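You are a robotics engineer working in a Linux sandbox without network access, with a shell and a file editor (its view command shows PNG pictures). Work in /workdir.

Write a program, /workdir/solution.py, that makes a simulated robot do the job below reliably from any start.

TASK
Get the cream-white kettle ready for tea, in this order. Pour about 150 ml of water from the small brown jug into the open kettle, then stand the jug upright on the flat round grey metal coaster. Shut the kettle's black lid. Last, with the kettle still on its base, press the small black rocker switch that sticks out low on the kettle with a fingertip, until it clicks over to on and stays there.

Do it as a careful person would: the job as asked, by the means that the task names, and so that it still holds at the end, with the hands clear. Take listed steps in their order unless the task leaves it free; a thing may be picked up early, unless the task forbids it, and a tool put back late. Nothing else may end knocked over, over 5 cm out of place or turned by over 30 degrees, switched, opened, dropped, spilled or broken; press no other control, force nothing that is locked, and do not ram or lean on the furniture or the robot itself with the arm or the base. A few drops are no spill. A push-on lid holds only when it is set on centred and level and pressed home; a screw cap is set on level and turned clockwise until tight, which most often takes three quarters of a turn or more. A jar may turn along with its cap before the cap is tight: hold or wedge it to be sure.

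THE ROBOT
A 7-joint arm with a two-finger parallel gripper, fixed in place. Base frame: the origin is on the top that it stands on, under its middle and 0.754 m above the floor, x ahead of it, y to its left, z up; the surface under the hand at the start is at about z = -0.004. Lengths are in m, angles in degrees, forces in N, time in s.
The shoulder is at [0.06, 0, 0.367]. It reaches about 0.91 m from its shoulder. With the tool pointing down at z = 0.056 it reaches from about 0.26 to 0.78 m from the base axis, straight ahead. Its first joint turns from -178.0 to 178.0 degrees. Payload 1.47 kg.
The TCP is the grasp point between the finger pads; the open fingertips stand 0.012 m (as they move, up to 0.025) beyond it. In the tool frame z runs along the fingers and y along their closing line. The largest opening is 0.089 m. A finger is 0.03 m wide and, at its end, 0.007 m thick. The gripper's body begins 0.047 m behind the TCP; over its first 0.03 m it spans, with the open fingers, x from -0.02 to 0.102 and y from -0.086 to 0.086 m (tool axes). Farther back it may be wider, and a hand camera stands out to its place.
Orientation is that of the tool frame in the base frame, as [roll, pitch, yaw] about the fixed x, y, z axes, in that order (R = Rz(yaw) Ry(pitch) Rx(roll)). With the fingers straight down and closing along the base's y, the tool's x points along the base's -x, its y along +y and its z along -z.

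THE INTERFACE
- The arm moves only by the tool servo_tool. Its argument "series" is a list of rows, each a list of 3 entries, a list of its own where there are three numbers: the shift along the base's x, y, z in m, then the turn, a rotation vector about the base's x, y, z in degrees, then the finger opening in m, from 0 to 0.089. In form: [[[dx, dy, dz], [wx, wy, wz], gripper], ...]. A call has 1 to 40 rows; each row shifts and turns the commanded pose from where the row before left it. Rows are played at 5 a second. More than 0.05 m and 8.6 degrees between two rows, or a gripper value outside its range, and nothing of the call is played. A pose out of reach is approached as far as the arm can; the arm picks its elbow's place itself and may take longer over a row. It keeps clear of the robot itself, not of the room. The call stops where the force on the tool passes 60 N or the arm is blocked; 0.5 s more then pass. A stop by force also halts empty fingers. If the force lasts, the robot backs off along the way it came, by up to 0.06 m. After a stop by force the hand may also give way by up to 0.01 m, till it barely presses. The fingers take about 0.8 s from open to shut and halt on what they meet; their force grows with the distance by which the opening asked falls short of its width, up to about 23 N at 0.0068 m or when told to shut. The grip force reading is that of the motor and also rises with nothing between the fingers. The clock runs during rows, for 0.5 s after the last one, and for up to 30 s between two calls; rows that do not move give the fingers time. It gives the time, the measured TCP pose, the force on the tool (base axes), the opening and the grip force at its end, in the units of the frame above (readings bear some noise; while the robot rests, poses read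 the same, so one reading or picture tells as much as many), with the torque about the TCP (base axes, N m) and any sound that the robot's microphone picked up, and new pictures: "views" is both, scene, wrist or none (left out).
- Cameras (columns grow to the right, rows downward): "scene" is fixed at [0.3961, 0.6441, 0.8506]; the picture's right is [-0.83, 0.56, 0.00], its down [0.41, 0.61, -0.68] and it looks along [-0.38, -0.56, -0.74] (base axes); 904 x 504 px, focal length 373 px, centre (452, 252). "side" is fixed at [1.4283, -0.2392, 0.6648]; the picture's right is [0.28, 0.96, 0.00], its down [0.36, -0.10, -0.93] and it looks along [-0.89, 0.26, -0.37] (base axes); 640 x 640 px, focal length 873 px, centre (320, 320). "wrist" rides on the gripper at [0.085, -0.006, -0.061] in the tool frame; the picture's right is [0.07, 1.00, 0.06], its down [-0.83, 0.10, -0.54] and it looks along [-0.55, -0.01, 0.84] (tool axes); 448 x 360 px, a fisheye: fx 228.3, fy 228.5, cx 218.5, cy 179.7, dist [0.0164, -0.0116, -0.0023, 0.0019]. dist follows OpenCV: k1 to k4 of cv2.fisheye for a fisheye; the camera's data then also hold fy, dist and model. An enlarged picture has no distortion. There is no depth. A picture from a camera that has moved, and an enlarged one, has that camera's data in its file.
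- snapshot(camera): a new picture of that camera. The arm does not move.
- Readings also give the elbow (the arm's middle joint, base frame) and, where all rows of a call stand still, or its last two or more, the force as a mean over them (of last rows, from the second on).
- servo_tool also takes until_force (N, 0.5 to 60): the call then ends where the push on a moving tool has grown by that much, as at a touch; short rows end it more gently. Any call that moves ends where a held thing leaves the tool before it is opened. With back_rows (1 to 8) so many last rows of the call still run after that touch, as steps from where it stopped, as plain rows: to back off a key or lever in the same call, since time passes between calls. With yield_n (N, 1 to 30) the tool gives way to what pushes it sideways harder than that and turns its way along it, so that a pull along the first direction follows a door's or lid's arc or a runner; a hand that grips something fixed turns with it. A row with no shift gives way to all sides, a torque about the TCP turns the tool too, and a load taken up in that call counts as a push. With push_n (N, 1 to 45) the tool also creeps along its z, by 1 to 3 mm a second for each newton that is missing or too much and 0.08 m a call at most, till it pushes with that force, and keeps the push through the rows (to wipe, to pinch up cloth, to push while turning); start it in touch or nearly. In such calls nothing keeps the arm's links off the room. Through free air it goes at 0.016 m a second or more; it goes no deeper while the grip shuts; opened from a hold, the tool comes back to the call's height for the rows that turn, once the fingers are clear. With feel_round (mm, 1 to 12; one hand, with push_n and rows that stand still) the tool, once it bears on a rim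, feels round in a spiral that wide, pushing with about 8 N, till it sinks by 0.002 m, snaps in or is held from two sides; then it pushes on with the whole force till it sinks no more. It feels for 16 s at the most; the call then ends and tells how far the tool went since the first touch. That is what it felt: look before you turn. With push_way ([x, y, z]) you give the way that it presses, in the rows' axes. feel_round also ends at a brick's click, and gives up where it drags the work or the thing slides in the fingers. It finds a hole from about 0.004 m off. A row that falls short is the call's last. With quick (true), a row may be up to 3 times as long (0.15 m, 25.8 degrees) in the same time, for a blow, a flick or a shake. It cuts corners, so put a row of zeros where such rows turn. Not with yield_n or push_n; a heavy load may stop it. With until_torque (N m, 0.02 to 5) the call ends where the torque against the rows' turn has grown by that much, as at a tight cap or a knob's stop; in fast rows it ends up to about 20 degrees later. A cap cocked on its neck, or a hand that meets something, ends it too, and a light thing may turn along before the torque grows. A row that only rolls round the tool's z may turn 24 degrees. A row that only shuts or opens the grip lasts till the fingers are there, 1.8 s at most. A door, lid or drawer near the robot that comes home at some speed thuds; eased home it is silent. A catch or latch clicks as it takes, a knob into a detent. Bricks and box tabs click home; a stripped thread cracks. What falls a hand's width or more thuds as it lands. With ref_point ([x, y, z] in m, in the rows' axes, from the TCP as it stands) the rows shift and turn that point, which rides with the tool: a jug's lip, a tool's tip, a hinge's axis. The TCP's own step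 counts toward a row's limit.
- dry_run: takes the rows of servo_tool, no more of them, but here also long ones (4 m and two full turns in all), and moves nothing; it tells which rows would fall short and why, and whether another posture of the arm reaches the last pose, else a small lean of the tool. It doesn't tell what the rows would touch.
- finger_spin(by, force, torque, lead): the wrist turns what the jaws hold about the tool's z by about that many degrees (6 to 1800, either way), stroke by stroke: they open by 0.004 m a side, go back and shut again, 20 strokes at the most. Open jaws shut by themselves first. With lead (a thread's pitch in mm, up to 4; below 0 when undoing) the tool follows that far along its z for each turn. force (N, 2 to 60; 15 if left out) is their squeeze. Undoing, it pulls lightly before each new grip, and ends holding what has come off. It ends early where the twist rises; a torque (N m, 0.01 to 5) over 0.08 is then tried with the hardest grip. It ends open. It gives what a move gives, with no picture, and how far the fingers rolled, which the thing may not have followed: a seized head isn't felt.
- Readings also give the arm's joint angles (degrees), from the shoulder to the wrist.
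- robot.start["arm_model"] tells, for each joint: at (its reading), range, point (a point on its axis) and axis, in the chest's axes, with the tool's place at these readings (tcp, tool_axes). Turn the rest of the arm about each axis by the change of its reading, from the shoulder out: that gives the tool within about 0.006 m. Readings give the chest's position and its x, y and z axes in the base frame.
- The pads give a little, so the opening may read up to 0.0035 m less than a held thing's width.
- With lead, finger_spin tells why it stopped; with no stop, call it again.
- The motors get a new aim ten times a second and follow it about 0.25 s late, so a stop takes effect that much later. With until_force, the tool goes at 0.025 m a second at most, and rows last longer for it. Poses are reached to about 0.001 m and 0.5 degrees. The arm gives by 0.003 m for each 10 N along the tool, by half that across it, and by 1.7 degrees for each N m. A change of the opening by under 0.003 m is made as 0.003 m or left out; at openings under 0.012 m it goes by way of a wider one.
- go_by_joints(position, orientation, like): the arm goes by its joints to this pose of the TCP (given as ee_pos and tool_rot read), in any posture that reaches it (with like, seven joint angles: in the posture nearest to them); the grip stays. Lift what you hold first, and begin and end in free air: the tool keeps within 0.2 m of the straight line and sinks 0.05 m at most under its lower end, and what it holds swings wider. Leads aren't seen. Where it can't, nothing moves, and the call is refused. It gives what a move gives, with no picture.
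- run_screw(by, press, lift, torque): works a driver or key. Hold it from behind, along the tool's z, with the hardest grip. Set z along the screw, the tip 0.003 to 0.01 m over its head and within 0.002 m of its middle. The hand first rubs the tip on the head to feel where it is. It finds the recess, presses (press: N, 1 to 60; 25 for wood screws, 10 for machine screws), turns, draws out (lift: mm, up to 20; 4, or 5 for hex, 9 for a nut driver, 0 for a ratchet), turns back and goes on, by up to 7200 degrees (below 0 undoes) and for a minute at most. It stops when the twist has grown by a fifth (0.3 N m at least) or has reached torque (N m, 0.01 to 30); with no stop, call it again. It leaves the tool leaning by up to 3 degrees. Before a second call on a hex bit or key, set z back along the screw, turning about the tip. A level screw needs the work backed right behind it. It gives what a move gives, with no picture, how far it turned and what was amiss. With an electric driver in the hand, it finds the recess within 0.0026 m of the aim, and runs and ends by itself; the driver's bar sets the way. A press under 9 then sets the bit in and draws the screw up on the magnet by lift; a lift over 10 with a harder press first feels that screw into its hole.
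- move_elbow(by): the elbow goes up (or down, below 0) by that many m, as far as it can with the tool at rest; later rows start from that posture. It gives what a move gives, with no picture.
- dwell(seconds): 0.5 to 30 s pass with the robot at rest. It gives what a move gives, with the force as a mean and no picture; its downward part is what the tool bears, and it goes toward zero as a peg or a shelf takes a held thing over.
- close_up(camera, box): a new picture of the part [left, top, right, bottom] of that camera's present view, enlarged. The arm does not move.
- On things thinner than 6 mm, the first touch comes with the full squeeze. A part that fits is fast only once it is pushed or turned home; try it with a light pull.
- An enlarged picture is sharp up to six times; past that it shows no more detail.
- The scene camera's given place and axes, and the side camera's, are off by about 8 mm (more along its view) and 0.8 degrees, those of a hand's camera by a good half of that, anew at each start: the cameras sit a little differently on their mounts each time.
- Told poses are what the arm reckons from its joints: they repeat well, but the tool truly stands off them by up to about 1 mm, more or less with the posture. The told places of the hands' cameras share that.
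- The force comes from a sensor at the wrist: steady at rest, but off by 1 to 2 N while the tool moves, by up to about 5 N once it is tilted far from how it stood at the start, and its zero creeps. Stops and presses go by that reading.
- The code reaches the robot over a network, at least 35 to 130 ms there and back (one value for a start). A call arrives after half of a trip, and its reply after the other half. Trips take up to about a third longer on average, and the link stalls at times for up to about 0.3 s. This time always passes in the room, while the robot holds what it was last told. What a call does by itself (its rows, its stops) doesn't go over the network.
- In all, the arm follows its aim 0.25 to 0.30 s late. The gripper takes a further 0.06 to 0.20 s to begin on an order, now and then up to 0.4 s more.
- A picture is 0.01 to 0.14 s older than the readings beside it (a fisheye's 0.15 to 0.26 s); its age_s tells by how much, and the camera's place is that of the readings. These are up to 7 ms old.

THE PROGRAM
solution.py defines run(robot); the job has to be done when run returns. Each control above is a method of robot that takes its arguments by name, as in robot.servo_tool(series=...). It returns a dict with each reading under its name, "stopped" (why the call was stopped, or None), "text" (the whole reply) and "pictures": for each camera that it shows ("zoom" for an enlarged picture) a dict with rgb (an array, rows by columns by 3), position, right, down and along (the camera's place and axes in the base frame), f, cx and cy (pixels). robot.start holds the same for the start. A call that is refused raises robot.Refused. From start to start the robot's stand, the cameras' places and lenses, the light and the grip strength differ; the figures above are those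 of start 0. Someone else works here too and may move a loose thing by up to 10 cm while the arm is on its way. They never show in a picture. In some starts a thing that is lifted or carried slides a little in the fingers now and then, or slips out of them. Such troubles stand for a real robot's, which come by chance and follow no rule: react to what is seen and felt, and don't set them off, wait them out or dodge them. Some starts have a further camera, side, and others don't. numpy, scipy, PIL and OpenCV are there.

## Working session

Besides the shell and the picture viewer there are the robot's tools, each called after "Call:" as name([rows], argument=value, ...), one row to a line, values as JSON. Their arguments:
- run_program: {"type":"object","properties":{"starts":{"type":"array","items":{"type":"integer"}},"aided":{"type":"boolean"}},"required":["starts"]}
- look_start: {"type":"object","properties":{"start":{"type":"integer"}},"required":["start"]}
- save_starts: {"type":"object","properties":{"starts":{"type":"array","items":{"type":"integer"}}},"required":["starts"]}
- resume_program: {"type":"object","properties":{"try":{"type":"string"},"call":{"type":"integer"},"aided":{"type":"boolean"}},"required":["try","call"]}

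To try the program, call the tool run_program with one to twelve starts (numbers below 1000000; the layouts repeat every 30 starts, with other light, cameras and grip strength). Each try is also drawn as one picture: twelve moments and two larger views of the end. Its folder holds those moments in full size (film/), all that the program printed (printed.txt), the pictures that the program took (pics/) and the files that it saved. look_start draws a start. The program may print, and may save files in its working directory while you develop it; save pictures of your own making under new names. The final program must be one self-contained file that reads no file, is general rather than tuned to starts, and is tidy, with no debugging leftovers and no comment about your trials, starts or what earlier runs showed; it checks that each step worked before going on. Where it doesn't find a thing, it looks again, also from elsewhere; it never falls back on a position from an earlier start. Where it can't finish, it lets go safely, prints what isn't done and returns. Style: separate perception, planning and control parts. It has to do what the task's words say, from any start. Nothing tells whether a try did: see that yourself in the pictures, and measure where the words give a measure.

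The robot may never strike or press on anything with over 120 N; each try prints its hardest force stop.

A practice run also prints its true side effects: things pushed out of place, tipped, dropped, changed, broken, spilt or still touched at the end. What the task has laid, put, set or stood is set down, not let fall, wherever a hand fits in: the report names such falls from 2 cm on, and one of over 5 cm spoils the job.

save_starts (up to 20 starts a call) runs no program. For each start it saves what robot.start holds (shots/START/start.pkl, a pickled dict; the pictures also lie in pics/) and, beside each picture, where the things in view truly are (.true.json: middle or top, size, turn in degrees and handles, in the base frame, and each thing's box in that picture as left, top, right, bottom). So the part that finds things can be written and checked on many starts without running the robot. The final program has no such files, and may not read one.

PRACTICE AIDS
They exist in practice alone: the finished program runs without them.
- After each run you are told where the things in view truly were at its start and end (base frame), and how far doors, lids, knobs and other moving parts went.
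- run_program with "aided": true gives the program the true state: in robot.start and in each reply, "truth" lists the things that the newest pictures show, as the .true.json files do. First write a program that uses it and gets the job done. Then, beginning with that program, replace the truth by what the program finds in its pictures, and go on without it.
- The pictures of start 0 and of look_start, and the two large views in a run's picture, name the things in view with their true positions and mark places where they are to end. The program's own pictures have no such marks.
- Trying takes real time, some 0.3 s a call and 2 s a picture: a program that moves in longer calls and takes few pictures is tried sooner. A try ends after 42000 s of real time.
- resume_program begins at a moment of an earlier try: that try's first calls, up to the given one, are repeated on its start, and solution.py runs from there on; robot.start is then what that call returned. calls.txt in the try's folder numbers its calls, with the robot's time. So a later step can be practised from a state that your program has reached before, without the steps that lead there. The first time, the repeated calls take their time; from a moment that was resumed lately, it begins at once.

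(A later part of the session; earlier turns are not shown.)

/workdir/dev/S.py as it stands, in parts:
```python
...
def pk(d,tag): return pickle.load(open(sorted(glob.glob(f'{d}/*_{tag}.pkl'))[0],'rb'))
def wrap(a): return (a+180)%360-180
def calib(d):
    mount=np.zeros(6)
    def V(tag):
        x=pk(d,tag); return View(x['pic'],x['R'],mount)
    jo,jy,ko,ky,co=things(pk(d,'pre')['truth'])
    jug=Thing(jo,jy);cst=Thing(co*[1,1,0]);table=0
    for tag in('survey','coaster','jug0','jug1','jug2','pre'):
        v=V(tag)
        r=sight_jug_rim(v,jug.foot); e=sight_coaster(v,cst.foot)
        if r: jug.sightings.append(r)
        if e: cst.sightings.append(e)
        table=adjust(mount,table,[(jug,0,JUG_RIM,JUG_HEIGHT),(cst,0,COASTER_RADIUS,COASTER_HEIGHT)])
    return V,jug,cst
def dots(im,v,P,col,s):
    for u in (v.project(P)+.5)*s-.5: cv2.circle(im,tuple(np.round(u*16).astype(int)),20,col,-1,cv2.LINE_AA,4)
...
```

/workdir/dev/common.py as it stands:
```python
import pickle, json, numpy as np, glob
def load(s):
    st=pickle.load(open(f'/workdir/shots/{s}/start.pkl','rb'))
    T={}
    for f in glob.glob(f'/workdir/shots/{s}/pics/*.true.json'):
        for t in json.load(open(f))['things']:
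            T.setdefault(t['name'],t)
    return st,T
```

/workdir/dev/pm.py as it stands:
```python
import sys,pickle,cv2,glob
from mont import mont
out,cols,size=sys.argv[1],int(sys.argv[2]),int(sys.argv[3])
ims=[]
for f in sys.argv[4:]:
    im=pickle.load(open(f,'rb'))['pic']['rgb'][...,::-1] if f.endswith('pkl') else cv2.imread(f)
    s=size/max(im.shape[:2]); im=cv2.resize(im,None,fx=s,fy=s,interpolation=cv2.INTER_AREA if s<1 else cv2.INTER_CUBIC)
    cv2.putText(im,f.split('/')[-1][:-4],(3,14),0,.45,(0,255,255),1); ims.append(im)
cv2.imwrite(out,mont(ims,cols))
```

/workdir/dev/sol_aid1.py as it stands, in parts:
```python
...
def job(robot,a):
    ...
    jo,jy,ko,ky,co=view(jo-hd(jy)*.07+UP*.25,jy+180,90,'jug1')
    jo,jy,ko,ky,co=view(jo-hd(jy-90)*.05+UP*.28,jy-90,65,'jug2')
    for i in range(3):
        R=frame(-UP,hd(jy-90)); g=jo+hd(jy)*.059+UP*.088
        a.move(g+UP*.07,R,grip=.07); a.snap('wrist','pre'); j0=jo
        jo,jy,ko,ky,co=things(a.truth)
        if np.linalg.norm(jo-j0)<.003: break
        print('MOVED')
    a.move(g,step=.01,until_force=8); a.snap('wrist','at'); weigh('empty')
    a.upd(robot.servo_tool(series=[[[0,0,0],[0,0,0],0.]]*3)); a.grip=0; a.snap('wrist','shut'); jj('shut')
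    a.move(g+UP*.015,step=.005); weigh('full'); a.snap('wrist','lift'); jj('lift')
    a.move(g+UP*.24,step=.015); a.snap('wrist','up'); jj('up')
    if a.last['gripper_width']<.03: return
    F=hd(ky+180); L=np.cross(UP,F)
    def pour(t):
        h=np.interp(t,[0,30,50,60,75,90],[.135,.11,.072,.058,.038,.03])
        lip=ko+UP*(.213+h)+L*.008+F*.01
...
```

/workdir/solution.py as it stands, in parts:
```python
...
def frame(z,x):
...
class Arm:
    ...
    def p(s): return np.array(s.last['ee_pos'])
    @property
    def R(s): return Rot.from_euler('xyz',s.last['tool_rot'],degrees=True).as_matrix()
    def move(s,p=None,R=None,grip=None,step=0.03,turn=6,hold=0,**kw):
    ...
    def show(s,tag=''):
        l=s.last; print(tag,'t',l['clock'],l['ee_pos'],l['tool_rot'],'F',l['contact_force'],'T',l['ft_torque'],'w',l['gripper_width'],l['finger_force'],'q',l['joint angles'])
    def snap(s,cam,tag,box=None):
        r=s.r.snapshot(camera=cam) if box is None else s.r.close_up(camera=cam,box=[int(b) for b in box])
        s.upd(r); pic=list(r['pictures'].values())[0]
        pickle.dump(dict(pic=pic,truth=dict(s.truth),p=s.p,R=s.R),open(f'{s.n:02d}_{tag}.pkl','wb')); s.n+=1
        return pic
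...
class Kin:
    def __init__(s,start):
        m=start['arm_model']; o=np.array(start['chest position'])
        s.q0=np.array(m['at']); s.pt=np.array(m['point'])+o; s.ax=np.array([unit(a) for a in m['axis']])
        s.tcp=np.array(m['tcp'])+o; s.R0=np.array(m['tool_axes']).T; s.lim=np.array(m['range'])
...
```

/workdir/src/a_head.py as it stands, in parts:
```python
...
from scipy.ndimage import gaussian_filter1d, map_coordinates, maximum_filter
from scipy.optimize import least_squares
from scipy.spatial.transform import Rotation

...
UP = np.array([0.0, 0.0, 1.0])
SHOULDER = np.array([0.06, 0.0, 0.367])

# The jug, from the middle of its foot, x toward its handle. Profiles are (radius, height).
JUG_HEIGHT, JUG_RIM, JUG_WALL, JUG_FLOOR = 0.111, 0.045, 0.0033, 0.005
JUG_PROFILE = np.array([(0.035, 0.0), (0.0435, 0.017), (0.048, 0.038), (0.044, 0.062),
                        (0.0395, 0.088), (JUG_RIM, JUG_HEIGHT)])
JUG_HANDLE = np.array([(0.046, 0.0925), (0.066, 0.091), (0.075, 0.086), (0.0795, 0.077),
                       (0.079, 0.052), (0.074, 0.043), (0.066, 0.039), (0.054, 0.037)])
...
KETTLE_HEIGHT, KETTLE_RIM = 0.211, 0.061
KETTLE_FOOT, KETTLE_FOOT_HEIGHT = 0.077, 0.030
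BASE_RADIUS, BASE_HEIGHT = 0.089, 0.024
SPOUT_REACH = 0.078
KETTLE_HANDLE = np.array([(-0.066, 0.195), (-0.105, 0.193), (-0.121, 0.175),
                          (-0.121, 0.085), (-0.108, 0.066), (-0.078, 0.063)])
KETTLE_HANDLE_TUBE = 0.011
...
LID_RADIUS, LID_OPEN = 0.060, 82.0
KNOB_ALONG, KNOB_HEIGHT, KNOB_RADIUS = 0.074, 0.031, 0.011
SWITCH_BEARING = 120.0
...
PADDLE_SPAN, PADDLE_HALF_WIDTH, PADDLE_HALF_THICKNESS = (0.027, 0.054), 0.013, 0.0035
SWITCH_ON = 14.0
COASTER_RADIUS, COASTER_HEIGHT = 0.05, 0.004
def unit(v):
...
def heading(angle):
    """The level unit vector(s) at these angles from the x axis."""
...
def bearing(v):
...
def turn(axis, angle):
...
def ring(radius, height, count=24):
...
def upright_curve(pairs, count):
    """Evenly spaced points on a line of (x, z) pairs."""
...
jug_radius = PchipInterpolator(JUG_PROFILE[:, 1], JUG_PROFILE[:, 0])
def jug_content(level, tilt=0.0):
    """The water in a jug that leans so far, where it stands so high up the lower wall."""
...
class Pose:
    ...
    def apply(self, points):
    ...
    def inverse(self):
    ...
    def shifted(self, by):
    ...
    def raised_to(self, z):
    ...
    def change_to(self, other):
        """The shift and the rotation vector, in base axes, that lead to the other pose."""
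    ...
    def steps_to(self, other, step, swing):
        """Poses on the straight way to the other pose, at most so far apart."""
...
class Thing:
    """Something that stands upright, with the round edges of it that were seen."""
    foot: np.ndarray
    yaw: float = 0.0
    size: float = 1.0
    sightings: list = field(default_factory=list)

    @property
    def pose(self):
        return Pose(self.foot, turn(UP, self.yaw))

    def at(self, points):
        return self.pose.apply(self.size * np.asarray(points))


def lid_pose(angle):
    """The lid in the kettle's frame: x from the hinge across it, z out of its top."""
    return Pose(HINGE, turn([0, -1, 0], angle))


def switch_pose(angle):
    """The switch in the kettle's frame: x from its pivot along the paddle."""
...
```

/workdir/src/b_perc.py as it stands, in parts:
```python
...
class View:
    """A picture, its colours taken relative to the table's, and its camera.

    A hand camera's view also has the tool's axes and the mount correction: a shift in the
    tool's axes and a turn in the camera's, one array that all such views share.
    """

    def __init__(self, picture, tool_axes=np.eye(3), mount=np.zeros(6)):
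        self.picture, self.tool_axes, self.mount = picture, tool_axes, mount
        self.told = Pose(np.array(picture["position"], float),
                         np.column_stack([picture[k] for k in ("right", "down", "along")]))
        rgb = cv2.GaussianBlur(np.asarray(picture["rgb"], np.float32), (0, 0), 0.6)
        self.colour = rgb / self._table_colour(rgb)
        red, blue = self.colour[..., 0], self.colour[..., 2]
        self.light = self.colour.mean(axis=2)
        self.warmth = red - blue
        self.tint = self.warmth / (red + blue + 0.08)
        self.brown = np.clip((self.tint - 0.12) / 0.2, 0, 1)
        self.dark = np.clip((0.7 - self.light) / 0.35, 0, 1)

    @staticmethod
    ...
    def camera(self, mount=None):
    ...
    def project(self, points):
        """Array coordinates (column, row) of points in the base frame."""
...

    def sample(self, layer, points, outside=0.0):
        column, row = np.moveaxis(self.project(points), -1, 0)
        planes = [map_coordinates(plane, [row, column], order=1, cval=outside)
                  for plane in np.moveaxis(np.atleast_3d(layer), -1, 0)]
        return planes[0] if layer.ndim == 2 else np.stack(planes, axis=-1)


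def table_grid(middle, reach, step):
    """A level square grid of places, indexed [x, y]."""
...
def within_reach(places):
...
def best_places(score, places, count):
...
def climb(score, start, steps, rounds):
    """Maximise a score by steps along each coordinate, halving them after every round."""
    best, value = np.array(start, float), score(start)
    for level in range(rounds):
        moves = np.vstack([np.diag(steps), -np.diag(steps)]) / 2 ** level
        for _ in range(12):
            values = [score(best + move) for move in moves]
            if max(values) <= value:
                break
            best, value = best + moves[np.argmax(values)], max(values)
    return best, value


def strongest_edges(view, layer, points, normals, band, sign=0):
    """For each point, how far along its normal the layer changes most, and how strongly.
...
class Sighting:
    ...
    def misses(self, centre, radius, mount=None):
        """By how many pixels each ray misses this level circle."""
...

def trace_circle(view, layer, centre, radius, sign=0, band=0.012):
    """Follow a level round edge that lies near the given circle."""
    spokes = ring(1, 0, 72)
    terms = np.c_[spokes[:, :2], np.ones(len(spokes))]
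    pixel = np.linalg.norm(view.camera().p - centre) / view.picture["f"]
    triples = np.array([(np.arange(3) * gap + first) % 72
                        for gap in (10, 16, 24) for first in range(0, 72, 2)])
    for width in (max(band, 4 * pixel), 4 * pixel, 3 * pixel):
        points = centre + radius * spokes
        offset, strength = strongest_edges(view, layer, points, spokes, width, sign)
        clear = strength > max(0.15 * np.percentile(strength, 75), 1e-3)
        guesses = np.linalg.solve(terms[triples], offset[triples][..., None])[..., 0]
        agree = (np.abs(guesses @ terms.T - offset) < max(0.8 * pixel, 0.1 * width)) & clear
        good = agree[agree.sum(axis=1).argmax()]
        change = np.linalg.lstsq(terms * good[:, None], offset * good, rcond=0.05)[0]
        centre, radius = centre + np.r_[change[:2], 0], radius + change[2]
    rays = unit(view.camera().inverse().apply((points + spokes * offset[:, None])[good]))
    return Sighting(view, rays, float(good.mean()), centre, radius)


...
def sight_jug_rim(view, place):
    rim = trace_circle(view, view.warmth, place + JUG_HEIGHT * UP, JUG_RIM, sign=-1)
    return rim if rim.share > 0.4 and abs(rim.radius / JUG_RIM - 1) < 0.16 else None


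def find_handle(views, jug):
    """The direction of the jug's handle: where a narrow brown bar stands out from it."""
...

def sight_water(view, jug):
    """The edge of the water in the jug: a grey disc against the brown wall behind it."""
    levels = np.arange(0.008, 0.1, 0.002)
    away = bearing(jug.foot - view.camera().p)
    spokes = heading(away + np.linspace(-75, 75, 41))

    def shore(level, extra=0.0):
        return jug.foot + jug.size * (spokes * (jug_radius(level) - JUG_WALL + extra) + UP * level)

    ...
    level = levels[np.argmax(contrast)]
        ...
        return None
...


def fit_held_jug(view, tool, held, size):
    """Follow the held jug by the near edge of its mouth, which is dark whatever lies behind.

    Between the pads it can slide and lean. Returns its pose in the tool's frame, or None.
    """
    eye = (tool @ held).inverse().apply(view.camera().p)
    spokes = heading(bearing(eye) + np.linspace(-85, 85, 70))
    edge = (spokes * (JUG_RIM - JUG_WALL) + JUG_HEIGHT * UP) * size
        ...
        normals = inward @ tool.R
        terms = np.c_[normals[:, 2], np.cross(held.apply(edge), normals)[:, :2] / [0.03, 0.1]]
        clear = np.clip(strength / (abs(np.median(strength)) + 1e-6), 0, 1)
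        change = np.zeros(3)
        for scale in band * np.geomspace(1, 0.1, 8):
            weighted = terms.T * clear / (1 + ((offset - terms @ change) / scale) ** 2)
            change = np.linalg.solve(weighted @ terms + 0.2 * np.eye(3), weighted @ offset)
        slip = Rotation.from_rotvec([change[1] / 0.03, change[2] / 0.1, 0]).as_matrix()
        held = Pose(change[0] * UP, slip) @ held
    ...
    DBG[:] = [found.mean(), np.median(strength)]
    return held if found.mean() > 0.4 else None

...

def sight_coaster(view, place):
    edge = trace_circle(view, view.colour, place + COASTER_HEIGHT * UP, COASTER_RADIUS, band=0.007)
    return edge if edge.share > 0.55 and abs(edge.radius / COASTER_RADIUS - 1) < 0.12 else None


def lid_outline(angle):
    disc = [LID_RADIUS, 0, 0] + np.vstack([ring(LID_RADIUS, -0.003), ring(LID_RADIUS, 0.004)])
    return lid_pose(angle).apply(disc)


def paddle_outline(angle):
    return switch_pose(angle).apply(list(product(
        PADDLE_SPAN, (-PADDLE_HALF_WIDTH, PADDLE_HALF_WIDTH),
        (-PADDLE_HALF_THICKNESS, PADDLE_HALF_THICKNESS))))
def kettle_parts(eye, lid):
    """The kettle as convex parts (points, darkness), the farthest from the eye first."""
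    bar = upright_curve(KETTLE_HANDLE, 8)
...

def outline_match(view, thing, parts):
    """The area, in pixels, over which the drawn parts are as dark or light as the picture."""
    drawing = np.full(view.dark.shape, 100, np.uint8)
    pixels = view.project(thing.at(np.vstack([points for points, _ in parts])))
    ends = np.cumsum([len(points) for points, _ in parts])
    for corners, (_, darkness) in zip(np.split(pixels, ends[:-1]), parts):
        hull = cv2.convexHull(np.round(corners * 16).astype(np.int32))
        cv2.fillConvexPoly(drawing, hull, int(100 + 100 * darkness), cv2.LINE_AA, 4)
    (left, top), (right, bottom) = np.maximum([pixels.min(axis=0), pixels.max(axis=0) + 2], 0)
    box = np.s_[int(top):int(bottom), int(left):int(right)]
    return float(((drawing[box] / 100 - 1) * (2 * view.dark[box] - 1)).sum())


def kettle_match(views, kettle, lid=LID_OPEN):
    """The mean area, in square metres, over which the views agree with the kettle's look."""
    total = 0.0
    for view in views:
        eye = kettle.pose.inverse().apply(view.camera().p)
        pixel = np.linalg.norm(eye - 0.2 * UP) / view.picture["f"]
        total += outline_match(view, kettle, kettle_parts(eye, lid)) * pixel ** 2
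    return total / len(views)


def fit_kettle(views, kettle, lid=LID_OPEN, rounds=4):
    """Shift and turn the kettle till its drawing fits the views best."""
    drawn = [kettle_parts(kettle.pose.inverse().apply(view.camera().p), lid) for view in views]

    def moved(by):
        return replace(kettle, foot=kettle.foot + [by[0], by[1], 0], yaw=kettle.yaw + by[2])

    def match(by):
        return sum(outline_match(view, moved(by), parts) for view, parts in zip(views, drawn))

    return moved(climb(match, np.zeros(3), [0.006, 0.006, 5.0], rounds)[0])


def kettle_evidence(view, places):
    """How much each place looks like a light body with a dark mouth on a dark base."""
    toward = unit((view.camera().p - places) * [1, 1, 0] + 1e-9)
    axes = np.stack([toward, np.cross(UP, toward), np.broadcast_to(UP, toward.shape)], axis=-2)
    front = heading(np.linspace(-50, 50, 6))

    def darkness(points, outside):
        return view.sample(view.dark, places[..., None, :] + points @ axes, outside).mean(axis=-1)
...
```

Call:
resume_program(try="007_start26", call=27)

```text
start 26: the program ran to its end; ended at 162 s after 49 calls; force stops 0; side effects: cider jug is still touched; picture: runs/008_start26/film.png
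truly, at the start (base frame, m): stoneware jug middle [0.335, 0.032, 0.055], turned -150.0 degrees; kettle middle [0.241, -0.198, 0.113], turned -136.0 degrees; coaster middle [0.49, -0.101, 0.001], turned -123.0 degrees; kettle lid middle [0.226, -0.213, 0.272], turned to 81.8 degrees (shut 0.0, open 82.0); kettle switch middle [0.157, -0.144, 0.037], turned to 0.0 degrees (shut 0.0, open 14.0); vinegar bottle cap middle [0.368, -0.528, 0.193], turned 148.0 degrees
truly, at the end (base frame, m): stoneware jug middle [0.219, -0.118, 0.292], turned 135.0 degrees; kettle middle [0.241, -0.198, 0.113], turned -136.0 degrees; coaster middle [0.49, -0.101, 0.001], turned -123.0 degrees; kettle lid middle [0.226, -0.213, 0.272], turned to 81.8 degrees (shut 0.0, open 82.0); kettle switch middle [0.157, -0.144, 0.037], turned to 0.0 degrees (shut 0.0, open 14.0); kettle base middle [0.265, -0.173, 0.011], turned -135.0 degrees; kettle base cord middle [0.265, -0.334, 0.009]; kettle base plug middle [0.225, -0.427, 0.021], turned -107.0 degrees
truly, parts that move: kettle lid turns from 0 (shut) to 82 (open) degrees: 81.8 at the start, 81.8 to 81.8 on the way, 81.8 at the end; kettle switch turns from 0 (shut) to 14 (open) degrees: 0 at the start, 0 to 0 on the way, 0 at the end
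............................................................................................................................................................................................................................................................................................................................................................................................................................................................................................................................................................................................................................................................................................................................................................................................................................................................................................................................................................................................................................................................................................................................................................................................................................................................................................................................................................................................................................................................................................................................................................................................................................................................................................................................................................................................................................................................................................................................................................................
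```

```bash
cd /workdir && cat $(ls -d runs/008*)/w.txt
```

```text
{'stopped': None, 'text': 'every row is in reach', 'every row is in reach': '', 'pictures': {}}
{'stopped': None, 'text': 'would fall short: row 2 (row 2: the arm is stretched; short by 0.511 m and 0.0 degrees; no clear posture reaches the last pose from here)', 'would fall short': 'row 2 (row 2: the arm is stretched; short by 0.511 m and 0.0 degrees; no clear posture reaches the last pose from here)', 'pictures': {}}
{'stopped': None, 'text': "would fall short: row 1, 2, 3 (row 1: the arm would meet the robot's body; short by 0.0 m and 87.0 degrees; another posture of the arm reaches the last pose)", 'would fall short': "row 1, 2, 3 (row 1: the arm would meet the robot's body; short by 0.0 m and 87.0 degrees; another posture of the arm reaches the last pose)", 'pictures': {}}
rest 45.3 [-0.03, 0.31, -4.18] [0.12, 0.14, 0.0] [0.1926, -0.0886, 0.3241] [180.0, 0.0, 44.0]
rest 47.9 [-0.07, 0.29, -4.16] [0.13, 0.16, 0.0] [0.1926, -0.0886, 0.3241] [180.0, 0.0, 44.0]
rest 50.5 [-0.1, 0.32, -4.15] [0.14, 0.12, 0.0] [0.1926, -0.0886, 0.3241] [180.0, 0.0, 44.0]
rest 53.0 [-0.1, 0.31, -4.14] [0.13, 0.15, 0.0] [0.1926, -0.0886, 0.3241] [180.0, 0.0, 44.0]
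from below 57.2 [-0.31, -0.21, -4.28] [0.19, 0.1, -0.01] [0.1931, -0.089, 0.3242] [-179.6, 0.0, 43.4]
from above 61.4 [-0.28, 0.45, -3.88] [0.13, 0.15, 0.0] [0.1928, -0.0891, 0.3246] [179.8, -0.4, 44.0]
from front 66.4 [-0.07, -0.05, -4.2] [0.17, 0.15, 0.0] [0.1924, -0.0891, 0.3243] [-179.8, 0.1, 43.9]
far above 72.0 [-0.57, -0.01, -4.06] [0.19, 0.07, 0.0] [0.1924, -0.0882, 0.325] [180.0, -0.3, 43.9]
from below 76.2 [-0.67, -0.13, -4.3] [0.18, 0.08, -0.01] [0.1925, -0.0889, 0.3247] [179.9, 0.1, 43.9]
from above 80.4 [-0.32, 0.02, -4.11] [0.15, 0.11, 0.0] [0.1934, -0.0885, 0.325] [179.7, 0.2, 43.9]
from front 84.9 [-0.2, -0.3, -4.63] [0.23, 0.15, 0.0] [0.1923, -0.0885, 0.3244] [180.0, -0.4, 43.8]
far above 90.7 [-0.53, -0.01, -4.08] [0.17, 0.09, 0.0] [0.1933, -0.0887, 0.3242] [-179.9, 0.1, 43.8]
from tilt -6 95.7 [-0.25, 0.08, -3.86] [0.17, 0.12, 0.0] [0.1932, -0.0886, 0.3243] [179.6, 0.0, 43.8]
from tilt 6 100.7 [-0.27, -0.06, -4.4] [0.19, 0.11, 0.0] [0.1924, -0.0889, 0.3253] [179.7, 0.1, 44.0]
from tilt -6 105.3 [-0.45, 0.07, -4.16] [0.15, 0.09, 0.0] [0.1924, -0.089, 0.3249] [179.5, -0.2, 43.8]
from tilt 6 110.3 [-0.21, 0.08, -4.35] [0.14, 0.13, 0.0] [0.1922, -0.0891, 0.3245] [-179.7, -0.3, 44.2]
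rest 118.8 [-0.22, 0.08, -4.36] [0.15, 0.13, 0.0] [0.1922, -0.0891, 0.3245] [-179.7, -0.3, 44.2]
rest 127.4 [-0.24, 0.06, -4.35] [0.17, 0.13, 0.0] [0.1922, -0.0891, 0.3245] [-179.7, -0.3, 44.2]
rest 136.0 [-0.27, 0.09, -4.33] [0.16, 0.11, 0.0] [0.1922, -0.0891, 0.3245] [-179.7, -0.3, 44.2]
rest 144.5 [-0.29, 0.15, -4.35] [0.15, 0.13, 0.0] [0.1922, -0.0891, 0.3245] [-179.7, -0.3, 44.2]
rest 153.1 [-0.26, 0.14, -4.3] [0.15, 0.15, -0.01] [0.1922, -0.0891, 0.3245] [-179.7, -0.3, 44.2]
rest 161.6 [-0.23, 0.12, -4.27] [0.13, 0.13, 0.0] [0.1922, -0.0891, 0.3245] [-179.7, -0.3, 44.2]
```

```bash
cd /workdir && python3 - <<'E'
s=open('src/b_perc.py').read()
s=s.replace("np.cross(held.apply(edge), normals)[:, :2] / [0.03, 0.1]]","np.cross(held.apply(edge), normals)[:, 0] / 0.03]")
s=s.replace("change = np.zeros(3)\n        for scale","change = np.zeros(2)\n        for scale").replace("0.2 * np.eye(3)","0.1 * np.eye(2)")
s=s.replace("[change[1] / 0.03, change[2] / 0.1, 0]","[change[1] / 0.03, 0, 0]").replace("np.linspace(-85, 85, 70)","np.linspace(-50, 50, 60)")
open('src/b_perc.py','w').write(s)
E
cd dev; python3 p5.py | awk '/runs/{print ""; printf "%s", substr($1,15); next}{printf " |%s",$0}' | sed 's/  */ /g'
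```

```text
007_start0 | at [ 0. 0.4 -1.1] [-0.3 0. -0. ] [0.93, 0.27] | shut [-0. 2.1 -2. ] [-1.4 -0. -0. ] [0.98, 0.22] | lift -0.0 [-0.3 -0. -0. ] 0 [1.0, 0.22] | up -0.1 [-0.4 0. 0. ] 0 [0.98, 0.24] | t0 -0.3 [-0.1 0. -0. ] 1 [0.95, 0.24] | t42 -0.5 [ 0.1 0. -0. ] 42 [0.93, 0.15] | u42 0.5 [-1.7 -0. -0. ] 41 [0.95, 0.29] | u0 0.1 [-1.4 0. 0. ] 1 [0.93, 0.22] | c3 0.6 [-1.6 0. 0. ] 2 [0.9, 0.22] | post None [0.23, 0.02]
007_start1 | at [-0. 0.2 -0.7] [-0.1 0. 0. ] [1.0, 0.2] | shut [-0. -0.3 -0.5] [ 0.2 0. -0. ] [0.9, 0.18] | lift 0.3 [-0.2 -0. 0. ] 0 [0.88, 0.19] | up -0.0 [-0.4 -0. 0. ] 0 [0.93, 0.22] | t0 0.7 [-0.1 -0. 0. ] 0 [0.98, 0.25] | t42 0.2 [-0.1 0. 0. ] 42 [0.97, 0.22] | u42 0.2 [-0.4 -0. 0. ] 42 [1.0, 0.26] | u0 0.7 [-0.4 0. 0. ] 0 [0.93, 0.25] | c3 0.6 [-0.6 -0. 0. ] 0 [0.92, 0.2] | post None [0.17, 0.02]
007_start11 | at [-0. 0.2 -2.4] [-0.1 0. -0. ] [0.95, 0.23] | shut [-0. 1.9 -3.5] [-1.2 0. 0. ] [0.9, 0.22] | lift -0.4 [ 0.3 0. -0. ] 0 [0.9, 0.21] | up -0.0 [-0.1 0. -0. ] 0 [0.98, 0.26] | t0 -0.2 [ 0.1 0. -0. ] 1 [0.95, 0.29] | t42 0.1 [-0.1 0. -0. ] 41 [1.0, 0.21] | u42 -0.1 [-0.1 -0. 0. ] 42 [1.0, 0.3] | u0 -0.5 [ 0.3 0. -0. ] 1 [0.93, 0.26] | c3 -0.0 [-0.2 0. -0. ] 1 [0.92, 0.24] | post None [0.22, 0.04]
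007_start2 | at [ 0. -1.5 -0.3] [ 1. 0. -0.] [1.0, 0.19] | shut [ 0. -1.6 0.3] [1.1 0. 0. ] [0.98, 0.21] | lift -0.1 [-0.1 -0. -0. ] 0 [0.97, 0.21] | up -0.1 [ 0. -0. 0.] 0 [0.95, 0.27] | t0 0.1 [ 0.2 0. -0. ] 0 [0.98, 0.25] | t42 -0.1 [ 0.1 0. -0. ] 42 [0.92, 0.17] | u42 -0.3 [ 0.1 -0. -0. ] 43 [0.98, 0.28] | u0 -0.2 [-0.1 -0. -0. ] 0 [0.97, 0.25] | c3 0.1 [-0.1 -0. -0. ] 0 [0.92, 0.22] | post None [0.32, 0.07]
007_start26 | at [-0. 0.2 -2.4] [-0.2 0. 0. ] [0.98, 0.17] | shut [-0. 2.4 -2.6] [-1.6 0. 0. ] [0.93, 0.15] | lift -0.1 [-0. -0. -0.] 0 [0.92, 0.15] | up -0.3 [ 0.3 -0. -0. ] 0 [0.97, 0.17] | t0 -0.2 [ 0. -0. 0.] 0 [0.97, 0.2] | t42 0.1 [ 0.1 -0. 0. ] 42 [0.88, 0.16] | u42 -0.1 [ 0.4 -0. -0. ] 42 [0.98, 0.22] | u0 -0.2 [ 0.3 -0. -0. ] 1 [0.97, 0.19] | c3 -0.2 [ 0.2 -0. 0. ] 1 [0.9, 0.18] | post None [0.33, 0.08]
007_start6 | at [-0. 1.3 -1. ] [-0.9 0. 0. ] [1.0, 0.19] | shut [-0. 1.9 -0.9] [-1.3 0. -0. ] [1.0, 0.18] | lift 0.1 [-0.4 -0. 0. ] 0 [1.0, 0.18] | up 0.5 [-0.1 -0. 0. ] 0 [0.98, 0.21] | t0 -0.1 [-0.2 0. 0. ] 0 [1.0, 0.25] | t42 0.1 [-0.3 0. -0. ] 42 [0.93, 0.15] | u42 0.0 [-0.2 0. 0. ] 42 [0.97, 0.26] | u0 -0.3 [-0.4 0. -0. ] 0 [0.92, 0.24] | c3 -0.2 [-0.3 0. 0. ] 0 [1.0, 0.23] | post None [0.4, 0.08]
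007_start8 | at [ 0. 1.5 -3.3] [-0.9 -0. 0. ] [0.97, 0.17] | shut [ 0. 1.9 -1.9] [-1.2 -0. -0. ] [0.85, 0.16] | lift -0.1 [0. 0. 0.] 0 [0.85, 0.17] | up 0.0 [-0.1 -0. 0. ] 0 [0.95, 0.18] | t0 0.1 [0.1 0. 0. ] 1 [0.97, 0.23] | t42 -0.2 [0. 0. 0.] 41 [0.98, 0.29] | u42 1.6 [-4.3 -0. 0. ] 38 [0.95, 0.29] | u0 1.8 [-3.9 -0. 0. ] 4 [0.93, 0.22] | c3 2.0 [-3.9 -0. 0. ] 4 [0.92, 0.19] | post None [0.28, 0.12]
007_start9 | at [ 0. 0.6 -2. ] [-0.4 -0. -0. ] [0.97, 0.21] | shut [-0. -0.1 -2.5] [0.1 0. 0. ] [0.97, 0.18] | lift 0.3 [-0.6 -0. 0. ] 0 [0.95, 0.17] | up 0.1 [-0. -0. -0.] 0 [0.95, 0.22] | t0 -0.4 [ 0.2 0. -0. ] 1 [0.92, 0.22] | t42 -0.2 [-0.2 -0. 0. ] 42 [0.88, 0.17] | u42 0.0 [-0.4 -0. 0. ] 42 [0.92, 0.27] | u0 0.0 [-0.2 -0. 0. ] 1 [0.85, 0.2] | c3 0.4 [-0.4 -0. -0. ] 1 [0.82, 0.19] | post 2.3 [-36.4 -0. 0. ] 0 [0.42, 0.09]
```

```bash
cd /workdir && grep -h "STOP" runs/00*/printed.txt | sed 's/[0-9.]\+/N/g' | sort | uniq -c; python3 dev/pm.py dev/v.png 4 448 runs/007_start{0,9}/{15,16,21,26,27,28,29,30}_*.pkl
```

```text
     35 STOP stopped in row N: the force on the tool changed by as much as was asked; the commanded pose now lies on the row's line, as far along as the tool got
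```

View /workdir/dev/v.png

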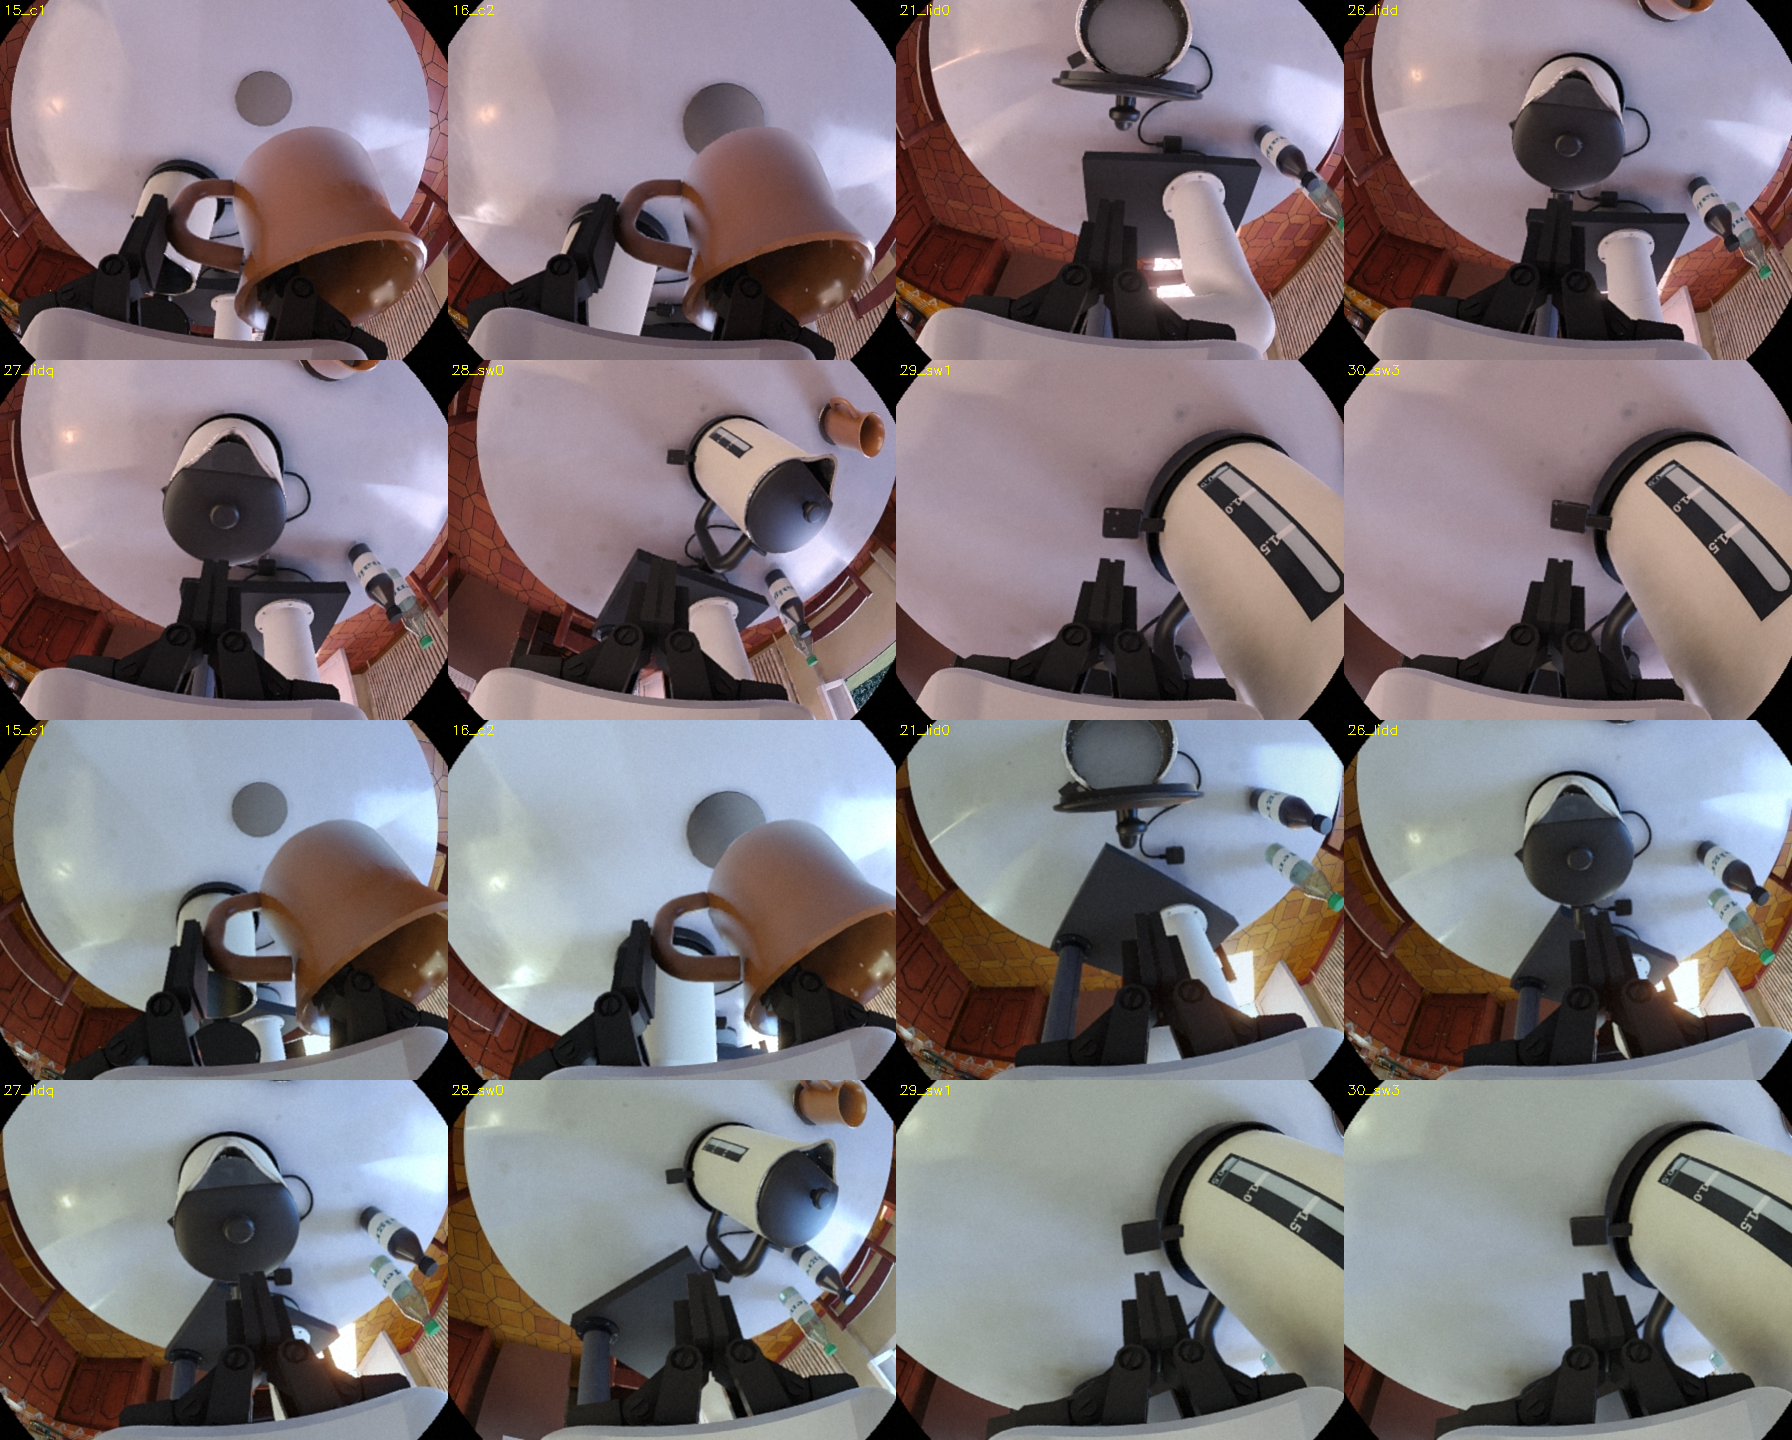

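```bash
cd /workdir && python3 - <<'E'
s=open('src/a_head.py').read()
s=s.replace('''    """Something that stands upright, with the round edges of it that were seen."""
    foot: np.ndarray
    yaw: float = 0.0
    size: float = 1.0
    sightings: list = field(default_factory=list)
''','''    """Something that stands upright."""
    foot: np.ndarray
    yaw: float = 0.0
    size: float = 1.0
''')
s=s.replace('''def lid_pose(angle):''','''def poses_along(start, poses, step, swing):
    """Close-set poses on the straight ways from the start through the given poses."""
    return [pose for a, b in zip([start, *poses], poses) for pose in a.steps_to(b, step, swing)]


def lid_pose(angle):''')
s=s.replace("from scipy.optimize import least_squares","from scipy.optimize import brentq, least_squares")
s=s.replace("from scipy.spatial.transform","from scipy.spatial.distance import cdist\nfrom scipy.spatial.transform")
s=s.replace('''SHOULDER = np.array([0.06, 0.0, 0.367])
''','''SHOULDER = np.array([0.06, 0.0, 0.367])

# The hand, in the tool's frame. FINGERTIP is a corner of the end of the shut fingers.
HAND_CAMERA = np.array([0.088, 0.0, -0.062])
FINGERTIP = np.array([0.015, 0.007, 0.025])
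WIDE_OPEN = 0.089
''')
s+='''def hand_balls(opening):
    """The hand and wrist as balls (x, y, z, radius) in the tool's frame, the fingers first."""
    half = opening / 2
    pairs = [(0, 0.004 + half, 0.01, 0.018), (0, 0.014 + half, -0.025, 0.018),
             (0, 0.048 + 0.4 * half, -0.06, 0.022), (-0.005, 0.02, -0.11, 0.042)]
    return np.array([(x, side * y, z, r) for x, y, z, r in pairs for side in (-1, 1)]
                    + [(0.092, 0, -0.075, 0.03), (0.055, 0, -0.11, 0.03), (0, 0, -0.16, 0.047),
                       (0, 0, -0.2, 0.047), (0, 0, -0.247, 0.05)])


'''
open('src/a_head.py','w').write(s)

s=open('src/b_perc.py').read()
s=s.replace('''        self.dark = np.clip((0.7 - self.light) / 0.35, 0, 1)
''','''        self.shade = np.clip((0.525 - self.light) / 0.175, -1, 1) * (1 - self.brown)
''')
s=s.replace('''    A hand camera's view also''','''    Its shade is 1 where it is black, -1 where it is light, and 0 where that tells nothing.
    A hand camera's view also''')
s=s.replace('''    def sample(self''','''    def hull(self, points):
        """The outline round these points, in sixteenths of a pixel."""
        return cv2.convexHull(np.round(self.project(points) * 16).astype(np.int32))

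    def disregard(self, centre, radius):
        """Take no shade from where a ball stands in the way."""
        spokes = unit(np.array([v for v in product((-1.0, 0.0, 1.0), repeat=3) if any(v)]))
        cv2.fillConvexPoly(self.shade, self.hull(centre + radius * spokes), 0, shift=4)

    def sample(self''')
a=s.index('def outline_match'); b=s.index('def kettle_evidence')
s=s[:a]+'''def outline_match(view, thing, parts):
    """How well the drawn parts agree with the picture's shade, and how well they could."""
    drawing = np.full(view.shade.shape, 100, np.uint8)
    hulls = [view.hull(thing.at(points)) for points, _ in parts]
    for hull, (_, shade) in zip(hulls, parts):
        cv2.fillConvexPoly(drawing, hull, int(100 + 100 * shade), cv2.LINE_AA, 4)
    corners = np.maximum(np.vstack(hulls)[:, 0] // 16, 0)
    (left, top), (right, bottom) = corners.min(axis=0), corners.max(axis=0) + 2
    agreement = (drawing[top:bottom, left:right] / 100 - 1) * view.shade[top:bottom, left:right]
    return np.array([agreement.sum(), np.abs(agreement).sum() + 1])


def kettle_match(views, kettle, lid):
    """The areas, in square metres, over which the views do and could agree with the kettle."""
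    total = np.zeros(2)
    for view in views:
        eye = kettle.pose.inverse().apply(view.camera().p)
        pixel = np.linalg.norm(eye - 0.2 * UP) / view.picture["f"]
        total += outline_match(view, kettle, kettle_parts(eye, lid)) * pixel ** 2
    return total / len(views)


def kettle_likeness(view, kettle, lid):
    """From -1 to 1, how much the view looks as if the kettle stood there."""
    return np.divide(*kettle_match([view], kettle, lid))


def fit_kettle(views, kettle, lid, rounds=4):
    """Shift and turn the kettle till its drawing fits the views best."""
    drawn = [kettle_parts(kettle.pose.inverse().apply(view.camera().p), lid) for view in views]

    def moved(by):
        return Thing(kettle.foot + [by[0], by[1], 0], kettle.yaw + by[2])

    def match(by):
        return sum(outline_match(view, moved(by), parts)[0] for view, parts in zip(views, drawn))

    return moved(climb(match, np.zeros(3), [0.006, 0.006, 5.0], rounds))


def paddle_match(view, kettle, angle):
    """How well the switch's paddle, at this angle, stands out dark from what is around it."""
    paddle = paddle_outline(angle)
    around = paddle + 0.5 * (paddle - paddle[:4].mean(axis=0)) * [1, 1, 0]
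    return outline_match(view, kettle, [(around, -0.7), (paddle, 1.0)])[0]


def fit_paddle(view, kettle):
    """Shift the kettle by the little that brings its switch to where the view shows it."""
    places = table_grid(kettle.foot, 0.007, 0.001).reshape(-1, 3)
    return max((Thing(place, kettle.yaw) for place in places),
               key=lambda shifted: paddle_match(view, shifted, 0))


'''+s[b:]
a=s.index('    def darkness(points')
s=s[:a]+'''    def shade(points, outside):
        return view.sample(view.shade, places[..., None, :] + points @ axes, outside).mean(axis=-1)

    return (shade(ring(0.045, KETTLE_HEIGHT, 8), -1) + shade(front * 0.085 + 0.018 * UP, -1)
            - shade(np.vstack([front * 0.074 + 0.06 * UP, front * 0.063 + 0.18 * UP]), 1)
            - shade(front * 0.115, 1)) / 4


def find_kettles(views, middle, reach, lid):
    """Where and how the kettle may stand, the likeliest first."""
    places = table_grid(middle, reach, 0.008)
    score = np.mean([kettle_evidence(view, places) for view in views], axis=0)
    found = []
    for place, evidence in best_places(np.where(within_reach(places), score, -1), places, 4):
        turned = max((Thing(place, yaw) for yaw in range(0, 360, 20)),
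                     key=lambda kettle: kettle_match(views, kettle, lid)[0])
        kettle = fit_kettle(views, turned, lid, rounds=2)
        found.append((evidence + np.divide(*kettle_match(views, kettle, lid)), kettle))
    DBG[:] = sorted([round(float(v), 2) for v, _ in found])
    return [kettle for value, kettle in sorted(found, key=lambda entry: -entry[0]) if value > 0.9]


@dataclass(eq=False)
class RoundThing(Thing):
    """A thing with a level round edge (radius, height), lifted so far off the table."""
    edge: tuple = (JUG_RIM, JUG_HEIGHT)
    lift: float = 0.0
    sightings: list = field(default_factory=list)


class Scene:
    """What is known of the things, the table's height and the hand camera's mount."""

    def __init__(self):
        self.mount, self.table = np.zeros(6), 0.0
        self.jug = self.coaster = self.kettle = None
        self.lid = LID_OPEN
        self._landmarks = []

    def confirm(self, thing, sighting):
        """Take a sighting in, unless there is none or it doesn't go with the earlier ones."""
        if sighting is None:
            return False
        thing.sightings.append(sighting)
        things = [other for other in self._landmarks
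                  if other is not thing and len(other.sightings) > 1] + [thing]
        fit = self._adjust(things)
        if np.sqrt(np.mean(fit.fun[-len(sighting.rays):] ** 2)) > 2.0:
            thing.sightings.pop()
            return False
        self._landmarks, self.mount[:], self.table = things, fit.x[:6], fit.x[6]
        for other, (x, y, size) in zip(things, fit.x[7:].reshape(-1, 3)):
            other.foot, other.size = np.array([x, y, self.table + other.lift]), size
        if self.kettle:
            self.kettle.foot[2] = self.table
        return True

    def _adjust(self, things):
        """Fit the mount, the table's height and the things' places and sizes to all sightings."""
        def misfit(guess):
            mount, table = guess[:6], guess[6]
            parts = [mount[:3] / 0.004, mount[3:] / 0.4, [table / 0.015]]
            for thing, (x, y, size) in zip(things, guess[7:].reshape(-1, 3)):
                radius, height = size * np.array(thing.edge)
                centre = np.array([x, y, table + thing.lift + height])
                parts.append([(size - 1) / 0.01])
                parts += [0.7 * seen.misses(centre, radius, mount) for seen in thing.sightings]
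            return np.concatenate(parts)

        start = [self.mount, [self.table]] + [[*thing.foot[:2], thing.size] for thing in things]
        return least_squares(misfit, np.concatenate(start), x_scale="jac")


'''
s=s.replace("(points, darkness)","(points, shade)")
s=s.replace("    return best, value\n","    return best\n")
a=s.index('def sight_water'); b=s.index('def fit_held_jug')
s=s[:a]+'''def water_level(rim, jug):
    """How high the water stands in the jug, or None: it shows grey against the far wall."""
    view, top = rim.view, jug.at(JUG_HEIGHT * UP)
    off = least_squares(lambda x: rim.misses(top + [x[0], x[1], 0], x[2]), [0, 0, JUG_RIM]).x
    foot = jug.foot + [off[0], off[1], 0]
    spokes = heading(bearing(foot - view.camera().p) + np.linspace(-60, 60, 41))

    def shore(level):
        return foot + jug.size * (spokes * (jug_radius(level) - JUG_WALL) + UP * level)

    def contrast(level):
        return np.median(view.sample(view.tint, shore(level) + 0.002 * spokes)
                         - view.sample(view.tint, shore(level) - 0.003 * spokes))

    def miss(level):
        return abs(np.median(strongest_edges(view, view.tint, shore(level), spokes, 0.004, 1)[0]))

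    rough = max(np.arange(JUG_FLOOR, 0.08, 0.002), key=contrast)
    if contrast(rough) < 0.08:
        return None
    return float(min(rough + np.linspace(-0.008, 0.008, 65), key=miss))


'''+s[b:]
s=s.replace("Between the pads it can slide and lean. Returns its pose in the tool's frame, or None.","Between the pads it can sink and lean. Returns its pose in the tool's frame, or None.")
s=s.replace("found.mean() > 0.4 else","found.mean() > 0.55 else")
s=s.replace('''def sight_coaster(view, place):
    edge = trace_circle(view, view.colour, place + COASTER_HEIGHT * UP, COASTER_RADIUS, band=0.007)
    return edge if edge.share > 0.55 and abs(edge.radius / COASTER_RADIUS - 1) < 0.12 else None
''','''def sight_coaster(view, place):
    edge = trace_circle(view, view.colour, place + COASTER_HEIGHT * UP, COASTER_RADIUS, band=0.01)
    return edge if edge.share > 0.55 and abs(edge.radius / COASTER_RADIUS - 1) < 0.12 else None


def coaster_shows(view, coaster):
    """Whether the near part of the coaster's edge, all that a jug leaves of it, is in place."""
    spokes = heading(bearing(view.camera().p - coaster.foot) + np.linspace(-55, 55, 30))
    edge = coaster.foot + COASTER_HEIGHT * UP + spokes * COASTER_RADIUS * coaster.size
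    offset, strength = strongest_edges(view, view.colour, edge, spokes, 0.01)
    DBG[:] = [np.mean((np.abs(offset) < 0.005) & (strength > 0.015)), np.median(offset), np.median(strength)]
    return np.mean((np.abs(offset) < 0.005) & (strength > 0.015)) > 0.7
''')
s=s.replace("JUG_RIM, sign=-1)","JUG_RIM, 0.018, sign=-1)").replace("COASTER_RADIUS, band=0.01)","COASTER_RADIUS, 0.01)").replace("radius, sign=0, band=0.012)","radius, band, sign=0)")
open('src/b_perc.py','w').write(s)
E
cat > src/c_plan.py <<'E'
# ======================================================================================
# Planning
# ======================================================================================

MARGIN = 0.007
CLUTTER_HEIGHT = 0.26
TRAVEL_HEIGHTS = (0.0, 0.28, 0.34, 0.40, 0.46)
GRIP_HEIGHT = 0.081
HOVER = 0.02
POISED_TILT = 40.0
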